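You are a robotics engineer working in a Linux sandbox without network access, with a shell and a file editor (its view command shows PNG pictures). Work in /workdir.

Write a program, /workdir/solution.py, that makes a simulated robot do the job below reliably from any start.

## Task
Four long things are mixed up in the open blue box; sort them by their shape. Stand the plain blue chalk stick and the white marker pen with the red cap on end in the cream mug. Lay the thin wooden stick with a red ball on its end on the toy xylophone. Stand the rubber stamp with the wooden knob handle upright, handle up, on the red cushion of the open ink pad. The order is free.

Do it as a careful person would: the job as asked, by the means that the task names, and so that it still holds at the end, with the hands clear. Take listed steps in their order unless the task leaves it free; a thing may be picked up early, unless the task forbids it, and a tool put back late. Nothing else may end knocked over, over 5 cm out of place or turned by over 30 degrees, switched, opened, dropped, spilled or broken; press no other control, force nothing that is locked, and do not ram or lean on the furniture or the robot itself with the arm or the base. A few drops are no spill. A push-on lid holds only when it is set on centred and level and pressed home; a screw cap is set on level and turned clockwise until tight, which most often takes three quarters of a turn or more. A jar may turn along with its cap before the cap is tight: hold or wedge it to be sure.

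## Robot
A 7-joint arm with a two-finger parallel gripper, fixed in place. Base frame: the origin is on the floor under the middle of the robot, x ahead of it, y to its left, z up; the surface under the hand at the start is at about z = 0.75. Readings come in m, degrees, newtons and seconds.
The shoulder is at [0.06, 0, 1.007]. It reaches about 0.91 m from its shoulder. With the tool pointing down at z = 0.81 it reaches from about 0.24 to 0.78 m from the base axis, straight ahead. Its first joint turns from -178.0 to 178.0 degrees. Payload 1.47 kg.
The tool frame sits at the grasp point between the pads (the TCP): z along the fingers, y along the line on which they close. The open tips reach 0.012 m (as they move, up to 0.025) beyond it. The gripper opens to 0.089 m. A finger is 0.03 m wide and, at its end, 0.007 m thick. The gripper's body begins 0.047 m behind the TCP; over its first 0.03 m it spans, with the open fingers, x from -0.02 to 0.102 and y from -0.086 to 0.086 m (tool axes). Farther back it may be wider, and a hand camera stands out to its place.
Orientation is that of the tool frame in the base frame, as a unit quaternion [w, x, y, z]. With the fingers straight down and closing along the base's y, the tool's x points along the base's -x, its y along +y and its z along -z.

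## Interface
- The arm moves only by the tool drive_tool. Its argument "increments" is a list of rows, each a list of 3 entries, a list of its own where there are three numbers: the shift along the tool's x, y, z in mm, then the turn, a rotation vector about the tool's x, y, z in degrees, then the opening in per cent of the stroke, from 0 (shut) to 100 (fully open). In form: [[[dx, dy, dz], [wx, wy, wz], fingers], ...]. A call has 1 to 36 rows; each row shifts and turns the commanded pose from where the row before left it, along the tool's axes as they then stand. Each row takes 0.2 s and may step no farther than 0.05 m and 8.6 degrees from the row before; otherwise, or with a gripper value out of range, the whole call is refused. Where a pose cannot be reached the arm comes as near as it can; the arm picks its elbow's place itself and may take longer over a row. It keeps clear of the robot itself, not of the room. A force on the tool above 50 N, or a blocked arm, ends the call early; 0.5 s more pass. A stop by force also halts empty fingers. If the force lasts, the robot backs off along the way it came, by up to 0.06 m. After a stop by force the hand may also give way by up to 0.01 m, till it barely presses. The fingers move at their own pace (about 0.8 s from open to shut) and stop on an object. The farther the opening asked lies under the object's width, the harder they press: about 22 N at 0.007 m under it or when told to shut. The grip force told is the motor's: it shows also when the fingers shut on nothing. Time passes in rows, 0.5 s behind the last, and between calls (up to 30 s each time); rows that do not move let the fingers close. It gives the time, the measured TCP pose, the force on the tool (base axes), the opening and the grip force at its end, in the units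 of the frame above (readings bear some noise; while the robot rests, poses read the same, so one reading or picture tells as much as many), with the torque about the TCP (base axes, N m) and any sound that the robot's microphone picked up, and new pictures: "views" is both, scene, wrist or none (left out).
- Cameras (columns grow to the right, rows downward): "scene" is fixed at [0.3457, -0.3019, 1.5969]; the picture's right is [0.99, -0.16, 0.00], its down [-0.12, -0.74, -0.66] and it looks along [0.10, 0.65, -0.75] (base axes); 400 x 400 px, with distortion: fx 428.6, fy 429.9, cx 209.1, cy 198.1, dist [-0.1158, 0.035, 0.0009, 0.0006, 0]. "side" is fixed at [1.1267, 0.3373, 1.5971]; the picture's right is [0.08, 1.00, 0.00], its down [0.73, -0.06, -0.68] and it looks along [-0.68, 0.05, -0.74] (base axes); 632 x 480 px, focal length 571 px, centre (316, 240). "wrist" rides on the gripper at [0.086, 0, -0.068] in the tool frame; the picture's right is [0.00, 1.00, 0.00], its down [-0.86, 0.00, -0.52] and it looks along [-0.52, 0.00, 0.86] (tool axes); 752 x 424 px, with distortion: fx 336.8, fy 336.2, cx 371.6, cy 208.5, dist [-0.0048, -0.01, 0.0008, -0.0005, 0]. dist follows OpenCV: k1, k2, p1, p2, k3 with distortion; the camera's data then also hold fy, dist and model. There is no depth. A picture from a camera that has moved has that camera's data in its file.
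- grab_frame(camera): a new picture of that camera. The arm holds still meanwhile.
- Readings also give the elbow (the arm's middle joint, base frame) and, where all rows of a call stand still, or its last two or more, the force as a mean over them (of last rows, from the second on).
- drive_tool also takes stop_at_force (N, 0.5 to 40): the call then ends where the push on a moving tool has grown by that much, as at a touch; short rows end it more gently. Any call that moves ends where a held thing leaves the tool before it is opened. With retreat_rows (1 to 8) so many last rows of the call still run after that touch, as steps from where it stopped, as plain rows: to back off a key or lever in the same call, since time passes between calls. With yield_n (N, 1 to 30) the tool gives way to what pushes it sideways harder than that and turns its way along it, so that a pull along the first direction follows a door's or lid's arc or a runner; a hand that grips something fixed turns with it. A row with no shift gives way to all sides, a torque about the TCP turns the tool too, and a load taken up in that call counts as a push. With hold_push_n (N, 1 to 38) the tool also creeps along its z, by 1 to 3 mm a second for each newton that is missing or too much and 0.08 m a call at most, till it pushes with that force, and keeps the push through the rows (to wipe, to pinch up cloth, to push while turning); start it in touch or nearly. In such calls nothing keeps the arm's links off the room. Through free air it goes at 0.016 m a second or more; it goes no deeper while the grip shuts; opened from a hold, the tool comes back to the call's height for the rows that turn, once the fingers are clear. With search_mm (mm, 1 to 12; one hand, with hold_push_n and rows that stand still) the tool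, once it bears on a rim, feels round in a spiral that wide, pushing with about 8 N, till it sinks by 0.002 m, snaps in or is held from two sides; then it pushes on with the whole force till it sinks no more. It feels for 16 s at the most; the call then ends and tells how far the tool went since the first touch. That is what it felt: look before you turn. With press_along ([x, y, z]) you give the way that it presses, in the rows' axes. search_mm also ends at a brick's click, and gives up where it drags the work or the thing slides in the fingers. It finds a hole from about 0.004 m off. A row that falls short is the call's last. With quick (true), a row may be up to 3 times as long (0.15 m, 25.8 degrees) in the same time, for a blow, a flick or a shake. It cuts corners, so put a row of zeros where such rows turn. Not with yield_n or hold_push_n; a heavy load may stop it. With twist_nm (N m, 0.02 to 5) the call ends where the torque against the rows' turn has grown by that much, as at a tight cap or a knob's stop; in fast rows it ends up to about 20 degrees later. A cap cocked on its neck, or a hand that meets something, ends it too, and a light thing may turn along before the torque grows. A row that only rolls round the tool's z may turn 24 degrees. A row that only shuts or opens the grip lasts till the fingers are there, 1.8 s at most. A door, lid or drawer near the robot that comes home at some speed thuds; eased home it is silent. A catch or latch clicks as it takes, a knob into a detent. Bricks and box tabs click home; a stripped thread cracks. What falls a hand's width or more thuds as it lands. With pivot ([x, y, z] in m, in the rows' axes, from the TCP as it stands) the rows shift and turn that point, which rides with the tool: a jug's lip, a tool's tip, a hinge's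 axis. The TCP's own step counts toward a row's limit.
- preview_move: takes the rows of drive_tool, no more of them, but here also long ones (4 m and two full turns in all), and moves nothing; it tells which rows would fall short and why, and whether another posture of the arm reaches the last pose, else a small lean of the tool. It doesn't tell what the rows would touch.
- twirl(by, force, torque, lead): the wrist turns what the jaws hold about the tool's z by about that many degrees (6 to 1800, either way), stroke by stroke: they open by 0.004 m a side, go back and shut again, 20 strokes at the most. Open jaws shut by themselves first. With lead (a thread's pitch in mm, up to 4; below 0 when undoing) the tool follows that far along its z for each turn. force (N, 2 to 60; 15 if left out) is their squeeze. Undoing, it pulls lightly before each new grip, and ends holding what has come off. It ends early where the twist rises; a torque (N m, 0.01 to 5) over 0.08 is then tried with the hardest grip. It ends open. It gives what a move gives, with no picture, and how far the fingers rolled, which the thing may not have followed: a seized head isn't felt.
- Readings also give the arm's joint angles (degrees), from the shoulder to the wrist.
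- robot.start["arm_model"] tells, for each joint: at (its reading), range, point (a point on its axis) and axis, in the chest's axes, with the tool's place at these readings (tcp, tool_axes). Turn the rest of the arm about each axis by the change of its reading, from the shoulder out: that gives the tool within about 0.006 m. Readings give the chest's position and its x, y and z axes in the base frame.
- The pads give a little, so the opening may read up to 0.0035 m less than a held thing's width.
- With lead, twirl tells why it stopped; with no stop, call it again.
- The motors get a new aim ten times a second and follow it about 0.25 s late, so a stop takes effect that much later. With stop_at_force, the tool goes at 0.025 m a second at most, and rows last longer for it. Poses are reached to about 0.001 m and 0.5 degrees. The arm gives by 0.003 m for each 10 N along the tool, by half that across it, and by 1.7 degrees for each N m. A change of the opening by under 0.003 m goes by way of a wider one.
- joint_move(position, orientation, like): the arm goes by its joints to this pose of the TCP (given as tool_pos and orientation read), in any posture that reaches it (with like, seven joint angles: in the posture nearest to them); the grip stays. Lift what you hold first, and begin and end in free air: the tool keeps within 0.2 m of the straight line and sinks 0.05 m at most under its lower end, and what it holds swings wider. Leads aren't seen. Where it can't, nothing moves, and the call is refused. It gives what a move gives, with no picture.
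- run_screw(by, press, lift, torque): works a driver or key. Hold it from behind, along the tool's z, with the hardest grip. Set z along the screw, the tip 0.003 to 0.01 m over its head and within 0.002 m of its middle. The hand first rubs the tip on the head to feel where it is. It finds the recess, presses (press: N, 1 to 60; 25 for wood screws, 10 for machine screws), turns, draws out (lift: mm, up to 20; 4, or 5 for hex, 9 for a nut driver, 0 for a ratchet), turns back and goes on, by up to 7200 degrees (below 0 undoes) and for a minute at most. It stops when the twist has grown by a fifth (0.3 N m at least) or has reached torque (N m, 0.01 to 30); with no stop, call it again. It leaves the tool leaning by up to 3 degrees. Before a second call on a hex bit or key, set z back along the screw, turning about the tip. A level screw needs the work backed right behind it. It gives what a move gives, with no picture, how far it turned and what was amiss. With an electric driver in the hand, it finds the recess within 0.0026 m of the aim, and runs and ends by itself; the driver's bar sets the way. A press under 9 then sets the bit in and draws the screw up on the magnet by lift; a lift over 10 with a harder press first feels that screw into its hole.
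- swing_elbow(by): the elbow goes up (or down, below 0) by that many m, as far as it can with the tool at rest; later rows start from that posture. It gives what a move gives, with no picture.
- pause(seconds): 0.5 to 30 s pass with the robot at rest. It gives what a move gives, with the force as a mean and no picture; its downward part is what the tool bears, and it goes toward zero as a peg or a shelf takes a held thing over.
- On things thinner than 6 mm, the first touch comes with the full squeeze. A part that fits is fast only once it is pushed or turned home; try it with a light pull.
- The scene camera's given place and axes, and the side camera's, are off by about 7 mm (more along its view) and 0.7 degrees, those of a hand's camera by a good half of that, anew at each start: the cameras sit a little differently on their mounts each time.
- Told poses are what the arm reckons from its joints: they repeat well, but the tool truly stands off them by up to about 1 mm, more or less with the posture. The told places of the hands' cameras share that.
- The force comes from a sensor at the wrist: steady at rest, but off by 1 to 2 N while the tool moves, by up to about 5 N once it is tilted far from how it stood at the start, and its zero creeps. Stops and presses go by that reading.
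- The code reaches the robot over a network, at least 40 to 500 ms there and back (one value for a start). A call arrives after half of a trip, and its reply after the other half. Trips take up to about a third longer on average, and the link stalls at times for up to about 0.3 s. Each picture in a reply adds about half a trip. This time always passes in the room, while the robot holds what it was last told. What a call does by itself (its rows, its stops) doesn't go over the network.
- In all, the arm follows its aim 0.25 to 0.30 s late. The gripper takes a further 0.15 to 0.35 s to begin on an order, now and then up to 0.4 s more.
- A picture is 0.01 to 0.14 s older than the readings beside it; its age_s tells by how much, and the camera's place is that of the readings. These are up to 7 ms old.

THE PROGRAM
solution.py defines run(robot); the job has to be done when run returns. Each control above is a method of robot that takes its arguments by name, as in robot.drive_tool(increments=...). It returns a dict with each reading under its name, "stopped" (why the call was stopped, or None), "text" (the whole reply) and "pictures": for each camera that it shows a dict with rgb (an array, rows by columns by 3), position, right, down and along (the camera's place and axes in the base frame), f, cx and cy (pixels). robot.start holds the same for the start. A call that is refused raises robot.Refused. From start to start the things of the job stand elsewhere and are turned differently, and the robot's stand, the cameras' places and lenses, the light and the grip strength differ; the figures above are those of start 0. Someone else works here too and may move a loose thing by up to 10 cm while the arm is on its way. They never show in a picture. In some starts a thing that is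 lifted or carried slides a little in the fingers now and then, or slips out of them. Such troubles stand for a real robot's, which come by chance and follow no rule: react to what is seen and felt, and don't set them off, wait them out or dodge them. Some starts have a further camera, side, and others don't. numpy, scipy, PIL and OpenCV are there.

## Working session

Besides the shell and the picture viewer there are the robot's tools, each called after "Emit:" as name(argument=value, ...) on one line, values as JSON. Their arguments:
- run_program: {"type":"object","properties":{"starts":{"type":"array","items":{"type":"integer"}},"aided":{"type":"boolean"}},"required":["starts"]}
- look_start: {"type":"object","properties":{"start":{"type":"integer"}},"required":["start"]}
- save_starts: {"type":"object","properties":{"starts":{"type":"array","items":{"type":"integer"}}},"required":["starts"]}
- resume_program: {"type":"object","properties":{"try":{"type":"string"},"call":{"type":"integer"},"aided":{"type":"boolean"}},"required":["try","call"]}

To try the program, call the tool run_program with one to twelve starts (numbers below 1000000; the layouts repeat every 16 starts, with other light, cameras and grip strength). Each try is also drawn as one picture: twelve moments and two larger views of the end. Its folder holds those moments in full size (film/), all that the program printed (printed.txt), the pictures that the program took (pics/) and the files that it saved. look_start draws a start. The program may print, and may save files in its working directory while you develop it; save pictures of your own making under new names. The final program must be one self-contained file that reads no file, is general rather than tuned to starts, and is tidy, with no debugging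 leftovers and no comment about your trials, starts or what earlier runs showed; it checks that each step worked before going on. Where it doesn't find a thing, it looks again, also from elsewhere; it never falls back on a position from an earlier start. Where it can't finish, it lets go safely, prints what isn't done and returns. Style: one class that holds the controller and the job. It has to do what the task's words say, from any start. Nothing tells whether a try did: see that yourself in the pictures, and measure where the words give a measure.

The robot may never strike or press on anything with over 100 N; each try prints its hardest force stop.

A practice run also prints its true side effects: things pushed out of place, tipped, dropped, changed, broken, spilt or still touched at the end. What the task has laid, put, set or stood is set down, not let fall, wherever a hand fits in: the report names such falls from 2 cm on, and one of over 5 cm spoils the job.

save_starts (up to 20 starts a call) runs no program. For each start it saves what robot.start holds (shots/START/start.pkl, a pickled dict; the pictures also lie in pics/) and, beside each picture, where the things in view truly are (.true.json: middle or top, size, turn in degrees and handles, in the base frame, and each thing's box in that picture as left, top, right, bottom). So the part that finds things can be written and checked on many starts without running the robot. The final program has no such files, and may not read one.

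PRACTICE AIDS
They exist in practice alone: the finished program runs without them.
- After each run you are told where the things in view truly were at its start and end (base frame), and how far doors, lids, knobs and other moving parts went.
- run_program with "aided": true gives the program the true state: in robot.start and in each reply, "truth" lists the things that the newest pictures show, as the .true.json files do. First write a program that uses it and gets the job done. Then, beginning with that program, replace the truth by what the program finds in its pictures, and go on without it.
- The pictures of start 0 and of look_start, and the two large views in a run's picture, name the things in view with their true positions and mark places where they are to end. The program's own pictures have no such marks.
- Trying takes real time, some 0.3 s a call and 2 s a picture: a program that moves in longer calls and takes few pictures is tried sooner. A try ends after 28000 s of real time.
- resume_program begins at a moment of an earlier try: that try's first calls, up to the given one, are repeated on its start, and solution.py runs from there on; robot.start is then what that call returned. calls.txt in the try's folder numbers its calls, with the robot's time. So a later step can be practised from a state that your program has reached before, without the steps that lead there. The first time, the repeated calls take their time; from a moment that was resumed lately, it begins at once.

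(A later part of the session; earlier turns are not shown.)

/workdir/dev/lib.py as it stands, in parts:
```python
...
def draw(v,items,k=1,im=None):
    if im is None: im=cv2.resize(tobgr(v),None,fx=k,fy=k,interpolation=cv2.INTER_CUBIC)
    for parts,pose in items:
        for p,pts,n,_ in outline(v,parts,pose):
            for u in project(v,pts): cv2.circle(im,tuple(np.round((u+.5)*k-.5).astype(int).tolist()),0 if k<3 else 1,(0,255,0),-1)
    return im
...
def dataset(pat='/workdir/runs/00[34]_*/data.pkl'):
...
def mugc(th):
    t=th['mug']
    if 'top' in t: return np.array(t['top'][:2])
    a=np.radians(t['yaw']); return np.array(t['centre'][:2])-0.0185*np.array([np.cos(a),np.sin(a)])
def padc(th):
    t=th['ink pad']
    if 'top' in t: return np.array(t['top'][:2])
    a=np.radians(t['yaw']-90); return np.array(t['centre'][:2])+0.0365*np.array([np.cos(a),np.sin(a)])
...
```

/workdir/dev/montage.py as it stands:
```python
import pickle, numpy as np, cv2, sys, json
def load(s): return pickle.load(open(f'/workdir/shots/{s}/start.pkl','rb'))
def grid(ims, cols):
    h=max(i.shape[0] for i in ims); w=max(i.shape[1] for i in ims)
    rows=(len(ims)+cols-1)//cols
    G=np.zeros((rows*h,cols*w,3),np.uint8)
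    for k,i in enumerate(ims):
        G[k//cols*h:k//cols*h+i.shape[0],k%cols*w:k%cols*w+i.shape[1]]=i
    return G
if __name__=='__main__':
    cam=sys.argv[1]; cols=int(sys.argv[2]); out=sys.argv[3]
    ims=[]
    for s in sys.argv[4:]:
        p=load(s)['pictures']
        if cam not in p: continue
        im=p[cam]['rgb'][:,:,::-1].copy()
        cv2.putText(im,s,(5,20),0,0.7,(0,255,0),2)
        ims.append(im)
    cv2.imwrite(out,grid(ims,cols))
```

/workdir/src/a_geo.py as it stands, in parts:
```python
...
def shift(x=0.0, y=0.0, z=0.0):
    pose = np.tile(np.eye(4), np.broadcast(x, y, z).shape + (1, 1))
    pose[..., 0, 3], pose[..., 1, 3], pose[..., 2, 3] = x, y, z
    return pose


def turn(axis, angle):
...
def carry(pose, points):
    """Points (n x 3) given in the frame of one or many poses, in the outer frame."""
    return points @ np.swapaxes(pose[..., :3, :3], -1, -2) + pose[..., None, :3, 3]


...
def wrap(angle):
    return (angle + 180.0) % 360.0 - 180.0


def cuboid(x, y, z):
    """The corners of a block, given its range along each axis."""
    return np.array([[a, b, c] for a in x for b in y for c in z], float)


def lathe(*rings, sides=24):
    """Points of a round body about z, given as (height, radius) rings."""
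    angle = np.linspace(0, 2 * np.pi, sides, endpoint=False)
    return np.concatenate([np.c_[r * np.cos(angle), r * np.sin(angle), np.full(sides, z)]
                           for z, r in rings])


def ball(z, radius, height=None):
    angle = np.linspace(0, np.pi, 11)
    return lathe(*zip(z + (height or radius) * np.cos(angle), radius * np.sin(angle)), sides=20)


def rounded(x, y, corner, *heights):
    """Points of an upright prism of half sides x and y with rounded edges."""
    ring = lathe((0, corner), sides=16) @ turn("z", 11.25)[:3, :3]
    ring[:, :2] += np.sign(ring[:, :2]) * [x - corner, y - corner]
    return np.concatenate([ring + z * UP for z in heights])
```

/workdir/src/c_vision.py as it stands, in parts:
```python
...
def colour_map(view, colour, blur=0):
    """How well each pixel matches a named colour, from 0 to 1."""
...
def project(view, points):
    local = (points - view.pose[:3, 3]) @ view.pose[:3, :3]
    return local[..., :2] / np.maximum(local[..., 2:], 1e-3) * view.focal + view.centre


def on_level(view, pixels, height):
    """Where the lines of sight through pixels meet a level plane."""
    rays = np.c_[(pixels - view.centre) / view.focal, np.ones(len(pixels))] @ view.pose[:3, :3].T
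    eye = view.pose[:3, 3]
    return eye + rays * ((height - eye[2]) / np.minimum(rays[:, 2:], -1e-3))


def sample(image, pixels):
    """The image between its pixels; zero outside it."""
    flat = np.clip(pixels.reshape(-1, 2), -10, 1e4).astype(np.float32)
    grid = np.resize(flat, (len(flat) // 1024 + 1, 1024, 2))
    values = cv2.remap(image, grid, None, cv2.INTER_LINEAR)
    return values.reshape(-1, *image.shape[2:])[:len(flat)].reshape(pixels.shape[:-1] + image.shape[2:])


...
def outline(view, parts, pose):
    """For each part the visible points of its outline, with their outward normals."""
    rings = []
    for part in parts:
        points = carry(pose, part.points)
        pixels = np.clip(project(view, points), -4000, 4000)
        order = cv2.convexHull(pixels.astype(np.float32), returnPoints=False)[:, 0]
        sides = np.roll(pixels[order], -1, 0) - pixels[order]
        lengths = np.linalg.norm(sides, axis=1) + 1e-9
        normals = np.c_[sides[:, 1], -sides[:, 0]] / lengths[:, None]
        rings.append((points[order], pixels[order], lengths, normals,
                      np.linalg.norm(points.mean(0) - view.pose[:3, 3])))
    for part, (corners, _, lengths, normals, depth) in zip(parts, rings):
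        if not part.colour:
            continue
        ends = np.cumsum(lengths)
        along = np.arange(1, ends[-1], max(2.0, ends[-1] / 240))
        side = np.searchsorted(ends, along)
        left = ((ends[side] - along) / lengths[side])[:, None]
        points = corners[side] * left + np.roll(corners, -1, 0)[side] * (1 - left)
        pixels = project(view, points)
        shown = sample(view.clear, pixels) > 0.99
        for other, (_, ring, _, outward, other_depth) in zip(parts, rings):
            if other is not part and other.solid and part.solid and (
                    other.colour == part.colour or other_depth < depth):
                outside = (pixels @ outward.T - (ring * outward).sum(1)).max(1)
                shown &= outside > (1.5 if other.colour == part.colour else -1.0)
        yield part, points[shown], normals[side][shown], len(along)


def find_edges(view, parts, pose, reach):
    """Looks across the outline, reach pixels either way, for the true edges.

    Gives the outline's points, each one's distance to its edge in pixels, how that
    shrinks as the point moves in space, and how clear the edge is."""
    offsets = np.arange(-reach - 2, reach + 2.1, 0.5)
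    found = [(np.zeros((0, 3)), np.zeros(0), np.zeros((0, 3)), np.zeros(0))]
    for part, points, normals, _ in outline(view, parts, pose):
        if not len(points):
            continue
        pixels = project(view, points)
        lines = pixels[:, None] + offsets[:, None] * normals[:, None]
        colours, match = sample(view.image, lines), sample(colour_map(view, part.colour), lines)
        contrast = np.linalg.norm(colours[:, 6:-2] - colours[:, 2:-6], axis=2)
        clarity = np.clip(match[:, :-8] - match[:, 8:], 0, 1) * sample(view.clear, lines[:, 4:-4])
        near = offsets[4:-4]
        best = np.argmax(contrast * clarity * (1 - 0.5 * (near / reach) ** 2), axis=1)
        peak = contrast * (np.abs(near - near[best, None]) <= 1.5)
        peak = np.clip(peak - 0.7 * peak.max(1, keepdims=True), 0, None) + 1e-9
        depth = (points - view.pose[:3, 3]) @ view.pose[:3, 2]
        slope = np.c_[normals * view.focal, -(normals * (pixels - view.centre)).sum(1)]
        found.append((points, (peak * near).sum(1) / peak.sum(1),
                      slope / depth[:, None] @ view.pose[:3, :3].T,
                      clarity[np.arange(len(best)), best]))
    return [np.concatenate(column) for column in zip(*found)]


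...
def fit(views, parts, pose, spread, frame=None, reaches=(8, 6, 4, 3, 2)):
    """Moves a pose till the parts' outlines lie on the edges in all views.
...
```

View /workdir/dev/v.png

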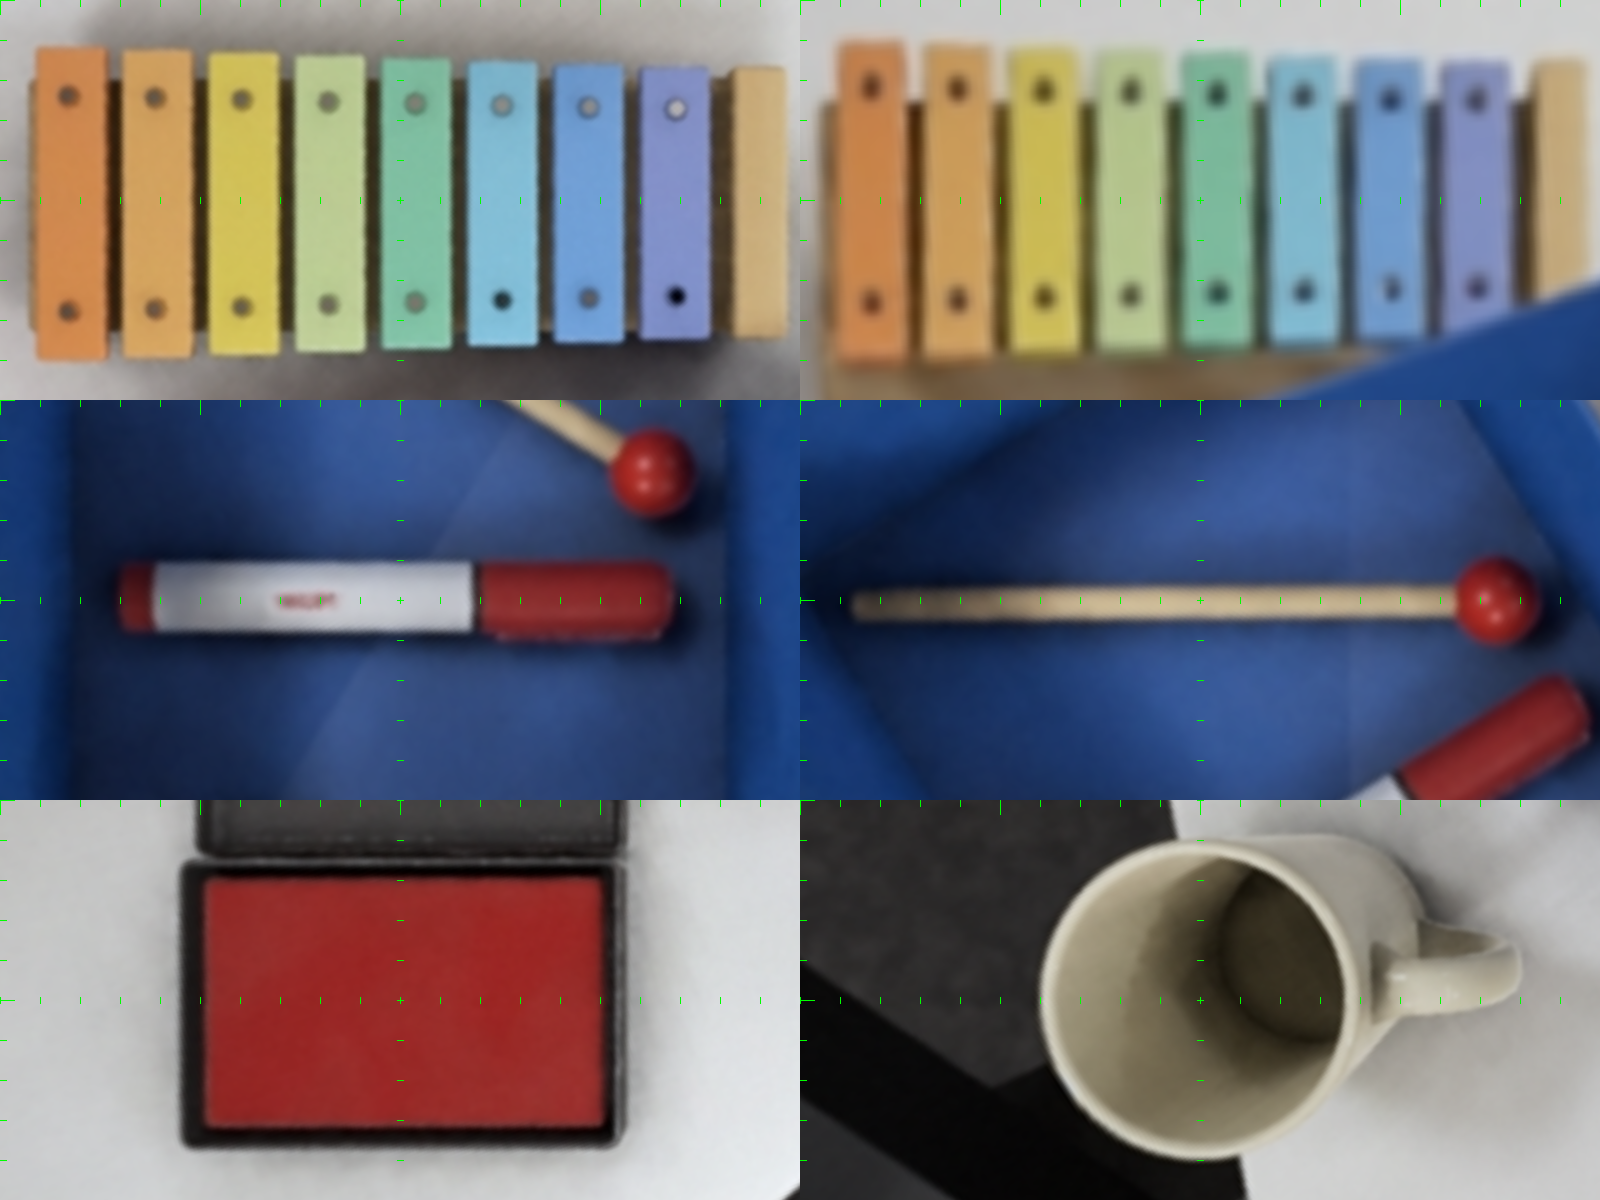

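```bash
cd /workdir; cat > dev/t3.py <<'E'
from lib import *
from collections import defaultdict
S=defaultdict(list); rng=np.random.default_rng(0)
def box(x,y,z,n=60): return np.c_[rng.uniform(*x,n),rng.uniform(*y,n),rng.uniform(*z,n)]
for s,V,th,T,C,P in dataset():
    def add(name,T,pts,tags):
        for v in V:
            if v.tag in tags:
                uv=project(v,carry(T,pts)); ok=sample(v.clear,uv)>.99
                S[name].append(v.hsv[uv[ok,1].round().astype(int),uv[ok,0].round().astype(int)])
    def F(n): t=th[n]; return shift(*t['centre'][:2],0)@turn('z',t['yaw'])
    B=('box',); A=('box','survey','xylo','mug','pad')
    add('chalk top',F('chalk stick'),box((-.007,.007),(-.012,.012),(.85,.85)),B)
    add('chalk mid',F('chalk stick'),box((-.006,.006),(-.011,.011),(.80,.82)),B)
    add('chalk low',F('chalk stick'),box((-.006,.006),(-.011,.011),(.758,.775)),B)
    add('floor',T,box((-.02,.04),(-.08,.08),(.754,.754))*[1,1,1]-[0,0,.75]+[0,0,0],()) 
    add('floor',F('marker pen'),box((-.07,.07),(-.04,-.015),(.754,.754)),B)
    add('floor',F('marker pen'),box((-.07,-.01),(.015,.05),(.754,.754)),B)
    add('wall',F('marker pen'),box((-.084,-.084),(0,.13),(.79,.84)),B)
    add('wall',F('marker pen'),box((.084,.084),(0,.13),(.79,.84)),B)
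    add('knob',F('rubber stamp'),box((-.008,.008),(-.008,.008),(.81,.82)),B)
    add('base',F('rubber stamp'),box((-.028,.028),(-.012,.012),(.77,.77)),B)
    add('cap',F('marker pen'),box((.024,.062),(-.005,.005),(.763,.763)),B)
    add('plug',F('marker pen'),box((-.066,-.063),(-.005,.005),(.763,.763)),B)
    add('barrel',F('marker pen'),box((-.055,.015),(-.005,.005),(.763,.763)),B)
    add('shaft',F('xylophone mallet'),box((-.08,.055),(-.002,.002),(.761,.761)),B)
    add('ball',F('xylophone mallet'),box((.069,.08),(-.005,.005),(.765,.765)),B)
    X=F('toy xylophone')@turn('z',90)
    for i in range(8): x=-.082+.02155*i; add(f'bar{i}',X,box((x-.005,x+.005),(-.018,.018),(.79,.79)),('xylo','survey'))
    add('cushion',shift(*padc(th),0)@turn('z',th['ink pad']['yaw']),box((-.04,.04),(-.025,.025),(.764,.764)),('pad','survey'))
    Mg=shift(*mugc(th),0)
    add('mug in',Mg,box((-.022,.022),(-.022,.022),(.845,.845)),A)
    add('mug low',Mg,box((-.02,.02),(-.02,.02),(.755,.78)),A)
    add('mug rim',Mg,lathe((.845,.0378),sides=60),('mug',))
    add('mug around',Mg,lathe((.75,.048),sides=60),('mug',))
for k,v in S.items():
    a=np.concatenate(v); h=a[:,0]; 
    if k in('cap','ball','cushion','plug'): h=wrap(h)
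    q=[3,15,50,85,97]
    print(f'{k:10s}',len(a),np.percentile(h,q).round(),np.percentile(a[:,1],q).round(2),np.percentile(a[:,2],q).round(2))
E
cd dev; python3 t3.py
```

```text
chalk top  2400 [213. 213. 215. 217. 218.] [0.31 0.32 0.34 0.37 0.39] [1.05 1.09 1.13 1.17 1.24]
chalk mid  2400 [213. 215. 219. 221. 222.] [0.32 0.34 0.46 0.5  0.53] [0.65 0.77 0.84 1.13 1.16]
chalk low  2400 [213. 216. 221. 223. 224.] [0.32 0.36 0.5  0.54 0.69] [0.39 0.64 0.78 1.1  1.15]
floor      4800 [218. 219. 220. 222. 223.] [0.45 0.57 0.65 0.71 0.76] [0.34 0.41 0.57 0.7  0.78]
wall       4617 [216. 217. 218. 219. 220.] [0.55 0.74 0.78 0.8  0.84] [0.37 0.53 0.58 0.67 0.74]
knob       2400 [28. 29. 30. 31. 32.] [0.37 0.45 0.5  0.52 0.54] [0.61 0.73 0.81 0.86 0.91]
base       2400 [22. 25. 28. 30. 31.] [0.39 0.45 0.5  0.54 0.58] [0.26 0.4  0.59 0.75 0.85]
cap        2400 [-3. -2. -1.  0.  1.] [0.57 0.62 0.67 0.7  0.73] [0.45 0.55 0.64 0.7  0.74]
plug       2400 [-39. -11.  -3.  -1.  -0.] [0.11 0.37 0.66 0.69 0.71] [0.35 0.4  0.45 0.53 0.64]
barrel     2400 [213. 221. 228. 261. 352.] [0.03 0.04 0.05 0.09 0.16] [0.67 0.78 0.95 1.05 1.1 ]
shaft      2400 [27. 31. 35. 39. 41.] [0.21 0.25 0.28 0.31 0.33] [0.35 0.5  0.88 0.98 1.02]
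ball       2400 [-18.  -1.   1.   2.   3.] [0.51 0.63 0.72 0.77 0.8 ] [0.34 0.49 0.71 0.85 0.95]
bar0       2151 [24. 25. 27. 28. 29.] [0.52 0.58 0.61 0.63 0.66] [0.81 0.97 1.01 1.04 1.05]
bar1       2157 [33. 33. 35. 35. 36.] [0.48 0.52 0.55 0.56 0.58] [0.94 0.99 1.02 1.04 1.06]
bar2       2209 [48. 50. 51. 52. 52.] [0.52 0.56 0.58 0.59 0.61] [0.93 0.99 1.01 1.04 1.05]
bar3       2264 [72. 74. 75. 77. 79.] [0.26 0.27 0.29 0.3  0.32] [0.88 0.95 0.96 1.   1.01]
bar4       2267 [144. 148. 150. 152. 153.] [0.29 0.31 0.32 0.33 0.34] [0.82 0.87 0.89 0.93 0.95]
bar5       2218 [195. 196. 198. 199. 200.] [0.34 0.36 0.37 0.4  0.41] [0.88 0.97 0.99 1.03 1.06]
bar6       2201 [212. 212. 213. 214. 214.] [0.42 0.45 0.46 0.49 0.5 ] [0.88 0.96 0.99 1.02 1.06]
bar7       2202 [227. 228. 229. 230. 231.] [0.29 0.32 0.34 0.36 0.37] [0.82 0.89 0.92 0.96 0.99]
cushion    1680 [1. 1. 2. 2. 3.] [0.65 0.71 0.74 0.76 0.78] [0.67 0.7  0.73 0.75 0.77]
mug in     2758 [38. 40. 41. 43. 45.] [0.24 0.26 0.3  0.4  0.48] [0.17 0.26 0.54 0.67 0.73]
mug low    3450 [37. 39. 41. 44. 78.] [0.12 0.14 0.18 0.4  0.49] [0.21 0.28 0.72 0.87 0.95]
mug rim    540 [41. 44. 47. 51. 76.] [0.08 0.1  0.12 0.14 0.16] [0.87 0.95 0.99 1.02 1.05]
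mug around 540 [16. 29. 40. 45. 59.] [0.02 0.03 0.11 0.36 0.4 ] [0.29 0.37 0.75 0.91 0.98]
```

```bash
cd /workdir; cat > src/b_things.py <<'E'


# ------------------------------------------------------------------ things

TABLE = 0.75
BOX_HALF = np.array([0.1365, 0.0865])
BOX_HEIGHT, BOX_WALL, BOX_FLOOR = 0.097, 0.003, 0.004
MUG_HEIGHT, MUG_FLOOR, MUG_INNER, MUG_OUTER = 0.095, 0.007, 0.036, 0.0395
BAR_HEIGHT, CUSHION_HEIGHT = 0.040, 0.014
CUSHION_HALF = np.array([0.048, 0.029])
BAR_COLOURS = ("orange", "amber", "yellow", "lime", "green", "cyan", "azure", "violet")

# Each colour: hue (middle, tolerance), saturation range, brightness range (the table is 1).
COLOURS = {
    "navy": ((220, 22), (0.42, 2), (0.08, 2)),
    "chalk": ((218, 14), (0.2, 0.56), (0.55, 2)),
    "red": ((0, 14), (0.42, 2), (0.2, 2)),
    "white": (None, (-1, 0.2), (0.55, 2)),
    "beech": ((35, 18), (0.15, 0.45), (0.25, 2)),
    "oak": ((29, 14), (0.3, 0.72), (0.2, 2)),
    "cream": ((43, 14), (0.1, 0.6), (0.1, 2)),
    "hollow": ((42, 12), (0.2, 0.6), (0.1, 0.85)),
    "black": (None, (-1, 0.55), (-1, 0.4)),
    "orange": ((26, 8), (0.3, 2), (0.65, 2)),
    "amber": ((35, 8), (0.3, 2), (0.65, 2)),
    "yellow": ((51, 10), (0.3, 2), (0.65, 2)),
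    "lime": ((76, 16), (0.13, 2), (0.65, 2)),
    "green": ((150, 25), (0.15, 2), (0.65, 2)),
    "cyan": ((198, 10), (0.18, 0.55), (0.65, 2)),
    "azure": ((213, 10), (0.2, 0.6), (0.65, 2)),
    "violet": ((230, 10), (0.15, 0.5), (0.65, 2)),
}


def part(colour, points, solid=True):
    """A convex piece of one colour. Solid ones hide each other."""
    blend = np.random.default_rng(0).dirichlet(np.full(len(points), 1.5 / len(points)), 200)
    inside = 0.85 * blend @ points + 0.15 * points.mean(0)
    probes = [inside[0]]
    while len(probes) < 12:
        apart = np.linalg.norm(inside[:, None] - probes, axis=2).min(1)
        probes.append(inside[apart.argmax()])
    return SimpleNamespace(colour=colour, points=points, solid=solid, probes=np.array(probes),
                           width=np.median(np.ptp(points, axis=0)))


def thing(name, parts, rests=(np.eye(4),), turns=360):
    """A rigid thing, with the ways it can rest on a level surface.

    Its first part is the easiest to spot; it looks the same after turns degrees."""
    points = np.concatenate([piece.points for piece in parts])
    rests = [shift(z=-min(carry(rest, points)[:, 2].min(), 0 if rest[2, 2] > 0.9 else 1)) @ rest
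             for rest in rests]
    return SimpleNamespace(name=name, parts=parts, rests=rests, turns=turns, points=points,
                           length=points[:, 2].max(), middle=(points.min(0) + points.max(0)) / 2)


def plate(x, y, height):
    return cuboid(x, (-y, y), (height,))


# The four long things have their z along their length and their foot at z = 0.
CHALK = thing("chalk", [part("chalk", rounded(0.010, 0.0155, 0.004, 0, 0.096))],
              (np.eye(4), turn("y", 90), turn("x", 90)), turns=180)
MARKER = thing("marker", [part("red", lathe((0.0875, 0.009), (0.131, 0.009), (0.135, 0.007))),
                          part("white", lathe((0.0075, 0.0085), (0.086, 0.0085))),
                          part("red", lathe((0, 0.008), (0.0075, 0.0083)))], (turn("y", 90),))
MALLET = thing("mallet", [part("red", ball(0.1605, 0.0105)),
                          part("beech", lathe((0, 0.004), (0.151, 0.004), sides=12))],
               (turn("y", 87.7),))
STAMP = thing("stamp", [part("oak", ball(0.062, 0.016)),
                        part("oak", rounded(0.031, 0.016, 0.003, 0.004, 0.022)),
                        part("oak", lathe((0.022, 0.007), (0.05, 0.008), sides=12))],
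              (np.eye(4), turn("x", 90), turn("y", 108)))
BOX = thing("blue box", [part("navy", cuboid(*np.c_[-BOX_HALF, BOX_HALF], (0, BOX_HEIGHT)))], turns=180)
MUG = thing("mug", [part("hollow", lathe((MUG_HEIGHT, MUG_INNER), sides=36), solid=False),
                    part("cream", lathe((0, 0.034), (0.01, MUG_OUTER), (MUG_HEIGHT, MUG_OUTER), sides=36))],
            turns=1)
PAD = thing("ink pad", [part("red", plate((-0.05, 0.05), 0.031, CUSHION_HEIGHT), solid=False)]
            + [part("black", cuboid((-0.055, 0.055), (side * 0.0315, side * 0.036), (0.015,)), solid=False)
               for side in (1, -1)], turns=180)
XYLOPHONE = thing("xylophone", [
    part(BAR_COLOURS[i], plate(0.02155 * i + np.array([-0.0906, -0.0734]), 0.039 - 0.0007 * i, BAR_HEIGHT),
         solid=False) for i in (4, 0, 1, 2, 3, 5, 6, 7)])
E
cat >> src/c_vision.py <<'E'


def likeness(views, parts, pose):
    """How well the views bear out parts at a pose (0 to 1), and how much of them they show."""
    tally = {id(piece): np.zeros(4) for piece in parts if piece.colour}
    shown = 0.0
    for view in views:
        counts = np.zeros(2)
        for piece, points, normals, whole in outline(view, parts, pose):
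            match, pixels = colour_map(view, piece.colour), project(view, points)
            probes = project(view, carry(pose, piece.probes))
            clear = sample(view.clear, probes)
            edge = np.clip(sample(match, pixels - 1.5 * normals) - sample(match, pixels + 2.5 * normals), 0, 1)
            tally[id(piece)] += edge.sum(), len(edge), sample(match, probes) @ clear, clear.sum()
            counts += clear.sum(), len(clear)
        shown = max(shown, counts[0] / counts[1])
    scores = [(edge / max(edges, 1) + fill / fills) / 2
              for edge, edges, fill, fills in tally.values() if fills >= 2]
    return (float(np.exp(np.log(np.add(scores, 0.01)).mean())) if scores else 0.0), shown


def rough_likeness(views, item, poses):
    """A quick rating of many poses: the parts' colours are there, and not all around too."""
    total, count = np.zeros((2, len(item.parts), len(poses)))
    for view in views:
        scale = view.focal[0] / (view.pose[2, 3] - TABLE)
        for i, piece in enumerate(item.parts):
            size = piece.width * scale
            key = (piece.colour, round(size))
            if key not in view.colours:
                match = colour_map(view, piece.colour)
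                near, far = (cv2.blur(match, (2 * int(k * size) + 1,) * 2) for k in (0.2, 1.3))
                view.colours[key] = np.dstack([(near - 0.8 * far) * view.clear, view.clear])
            values = sample(view.colours[key], project(view, carry(poses, piece.probes))).sum(1)
            total[i] += values[:, 0]
            count[i] += values[:, 1]
    return np.sqrt(np.clip(total / (count + 4), 0, None)).mean(0)


def candidates(views, item, rest, level, allowed, keep):
    """The most promising poses of a thing that rests in one way on one level."""
    key = item.parts[0]
    key_point = carry(rest, key.points).mean(0)
    step = key.width / 3
    spots = []
    for view in views:
        rows, columns = np.nonzero((colour_map(view, key.colour) * view.clear)[::2, ::2] > 0.5)
        spots.append(on_level(view, 2.0 * np.c_[columns, rows], level + key_point[2])[:, :2])
    spots = np.concatenate(spots)
    spots = np.unique(np.round(spots[allowed(spots)] / step), axis=0) * step
    if not len(spots):
        return []

    def place(guess):
        return (shift(guess[:, 0], guess[:, 1], level) @ turn("z", guess[:, 2])
                @ shift(*-key_point[:2]) @ rest)

    if len(spots) > 300:
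        alone = SimpleNamespace(parts=[key])
        spots = spots[np.argsort(-rough_likeness(views, alone, place(np.c_[spots, 0 * spots[:, 0]])))[:300]]
    yaw_step = min(15.0, np.degrees(min(p.width for p in item.parts) / np.ptp(item.points, axis=0).max()) * 2)
    guess = np.array([[*spot, yaw] for spot in spots for yaw in np.arange(0, item.turns, yaw_step)])
    rating = rough_likeness(views, item, place(guess))
    best = []
    while len(best) < 2 * keep and rating.max() > 0.1:
        best.append(guess[rating.argmax()])
        off = guess - best[-1]
        turned = np.abs(wrap(off[:, 2] * 360 / item.turns)) * item.turns / 360
        rating[(np.hypot(off[:, 0], off[:, 1]) < 0.8 * key.width) & (turned < 35)] = 0
    if not best:
        return []
    best, random = np.array(best), np.random.default_rng(0)
    for scale in (0.7, 0.4, 0.2):
        jitter = np.r_[np.zeros((1, 3)), random.normal(size=(50, 3))] * [step, step, yaw_step] * scale
        trials = best[:, None] + jitter
        rating = rough_likeness(views, item, place(trials.reshape(-1, 3))).reshape(len(best), -1)
        best = trials[np.arange(len(best)), rating.argmax(1)]
    return list(place(best[np.argsort(-rating.max(1))[:keep]]))


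def search(views, item, allowed, levels=(TABLE,), spread=(0.01, 0.01, 0, 0, 0, 10), keep=3):
    """The pose of a thing that fits the views best, with its likeness and the share shown."""
    best = None, 0.0, 0.0
    for level in levels:
        for rest in item.rests:
            for pose in candidates(views, item, rest, level, allowed, keep):
                pose = fit(views, item.parts, pose, spread, reaches=(10, 7, 4, 3))
                score, shown = likeness(views, item.parts, pose)
                if score * min(1, shown / 0.7) > best[1] * min(1, best[2] / 0.7):
                    best = pose, score, shown
    return best
E
sed -i 's/for part in parts/for piece in parts/; s/carry(pose, part.points)/carry(pose, piece.points)/; s/for part, (corners/for piece, (corners/; s/if not part.colour/if not piece.colour/; s/other is not part and other.solid and part.solid/other is not piece and other.solid and piece.solid/; s/other.colour == part.colour/other.colour == piece.colour/g; s/yield part, /yield piece, /; s/for part, points, normals/for piece, points, normals/; s/view, part.colour/view, piece.colour/' src/c_vision.py
cat > dev/t4.py <<'E'
from lib import *
ims=[]
for s,V,th,T,C,P in dataset():
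    out=[]; items=[]
    SV=[v for v in V if v.tag=='survey']; BV=[v for v in V if v.tag=='box']
    anyw=lambda p: np.hypot(p[:,0],p[:,1])<1.0
    t0=time.time()
    for item,name,views in [(BOX,'gift box',SV),(MUG,'mug',SV),(PAD,'ink pad',SV),(XYLOPHONE,'toy xylophone',SV),(CHALK,'chalk stick',BV[:2]),(STAMP,'rubber stamp',BV[:2]),(MARKER,'marker pen',BV[:2]),(MALLET,'xylophone mallet',BV[:2])]:
        c={'gift box':T[:2,3],'mug':mugc(th),'ink pad':padc(th)}.get(name); 
        if c is None: c=np.array(th[name]['centre'][:2])
        pose,sc,sh=search(views,item,anyw,levels=(TABLE+(0.004 if views is not SV else 0),))
        p2,sc2,sh2=search(views,item,lambda p: anyw(p)&(np.linalg.norm(p-c,axis=1)>0.1+(item is BOX)*.2),levels=(TABLE,))
        m=carry(pose,item.middle[None])[0] if item is not XYLOPHONE else pose[:3,3]
        out.append(f'{item.name[:5]} {(m[0]-c[0])*1e3:.1f},{(m[1]-c[1])*1e3:.1f} {sc:.2f}/{sc2:.2f}')
        items.append((item.parts,pose))
    print(s,' | '.join(out),round(time.time()-t0,1))
    if s in(3,10): ims+= [draw(BV[3],items,2)[:620,300:1200],draw(BV[1],items,2)[:620,550:1450]]
cv2.imwrite('v.png',grid(ims,2))
E
cd dev; python3 t4.py
```

```text
0 blue  -0.4,-0.3 0.85/0.08 | mug 0.1,-0.5 0.89/0.49 | ink p -0.9,0.8 0.75/0.28 | xylop -0.3,0.7 0.91/0.00 | chalk -0.8,1.0 0.80/0.81 | stamp -0.7,-0.0 0.67/0.60 | marke -0.7,1.1 0.81/0.36 | malle -0.5,0.1 0.88/0.52 2.4
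3 blue  -0.9,0.2 0.83/0.06 | mug 0.3,0.1 0.82/0.54 | ink p -0.8,1.2 0.77/0.32 | xylop 0.5,0.7 0.97/0.06 | chalk 0.3,0.9 0.82/0.80 | stamp -0.3,0.2 0.69/0.62 | marke -0.3,1.1 0.81/0.42 | malle -1.0,1.1 0.90/0.56 2.1
10 blue  -0.8,-0.6 0.75/0.17 | mug -0.8,0.3 0.88/0.51 | ink p 0.1,0.7 0.75/0.35 | xylop 0.9,0.9 0.95/0.04 | chalk -0.7,0.3 0.81/0.57 | stamp -0.8,-0.3 0.68/0.53 | marke -0.5,0.6 0.77/0.36 | malle -0.2,-0.3 0.88/0.55 2.1
12 blue  0.3,-0.3 0.76/0.09 | mug 0.3,-0.1 0.88/0.51 | ink p 1.3,4.7 0.53/0.29 | xylop 1.4,-0.3 0.94/0.00 | chalk 0.5,1.1 0.78/0.56 | stamp 0.1,0.5 0.70/0.68 | marke 0.6,1.5 0.80/0.35 | malle 0.9,0.6 0.88/0.55 2.2
13 blue  -1.0,-0.5 0.72/0.07 | mug 1.3,-0.3 0.90/0.49 | ink p -2.9,2.0 0.58/0.26 | xylop 0.7,1.3 0.94/0.08 | chalk -0.3,0.7 0.82/0.58 | stamp -0.6,0.0 0.70/0.54 | marke -0.2,1.2 0.80/0.31 | malle 0.3,0.3 0.90/0.54 2.3
2 blue  -0.4,0.7 0.76/0.09 | mug 0.2,0.3 0.82/0.48 | ink p 2.7,2.8 0.70/0.18 | xylop 1.0,0.8 0.96/0.05 | chalk -0.6,1.1 0.82/0.59 | stamp -0.6,0.2 0.69/0.58 | marke -0.7,1.3 0.84/0.34 | malle -0.5,0.3 0.91/0.56 2.3
5 blue  -0.6,-0.2 0.82/0.08 | mug 0.2,-0.5 0.90/0.55 | ink p -2.2,1.1 0.70/0.29 | xylop 0.6,0.5 0.97/0.10 | chalk -0.5,0.3 0.84/0.68 | stamp -0.3,0.4 0.67/0.60 | marke -0.3,1.0 0.85/0.34 | malle -0.1,0.1 0.89/0.57 2.2
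6 blue  -0.5,1.2 0.76/0.01 | mug 0.8,0.2 0.84/0.33 | ink p 2.6,2.6 0.64/0.14 | xylop 0.3,0.6 0.94/0.00 | chalk -0.4,0.8 0.89/0.58 | stamp 0.1,0.4 0.70/0.55 | marke -0.0,1.6 0.89/0.27 | malle -0.0,0.5 0.91/0.52 2.1
7 blue  -0.7,-0.8 0.82/0.21 | mug 0.9,-0.2 0.86/0.54 | ink p -1.3,-0.1 0.74/0.28 | xylop -0.3,1.1 0.95/0.11 | chalk -1.2,0.1 0.81/0.61 | stamp -0.9,-0.2 0.70/0.64 | marke -0.8,0.8 0.87/0.34 | malle -0.6,-0.1 0.92/0.54 2.3
8 blue  0.8,-0.7 0.81/0.27 | mug 1.3,0.0 0.84/0.50 | ink p 0.6,1.4 0.65/0.35 | xylop 1.7,-0.3 0.95/0.00 | chalk 0.7,0.4 0.81/0.56 | stamp 0.3,-0.3 0.70/0.64 | marke 1.0,1.1 0.78/0.37 | malle 1.3,0.2 0.92/0.53 2.2
```

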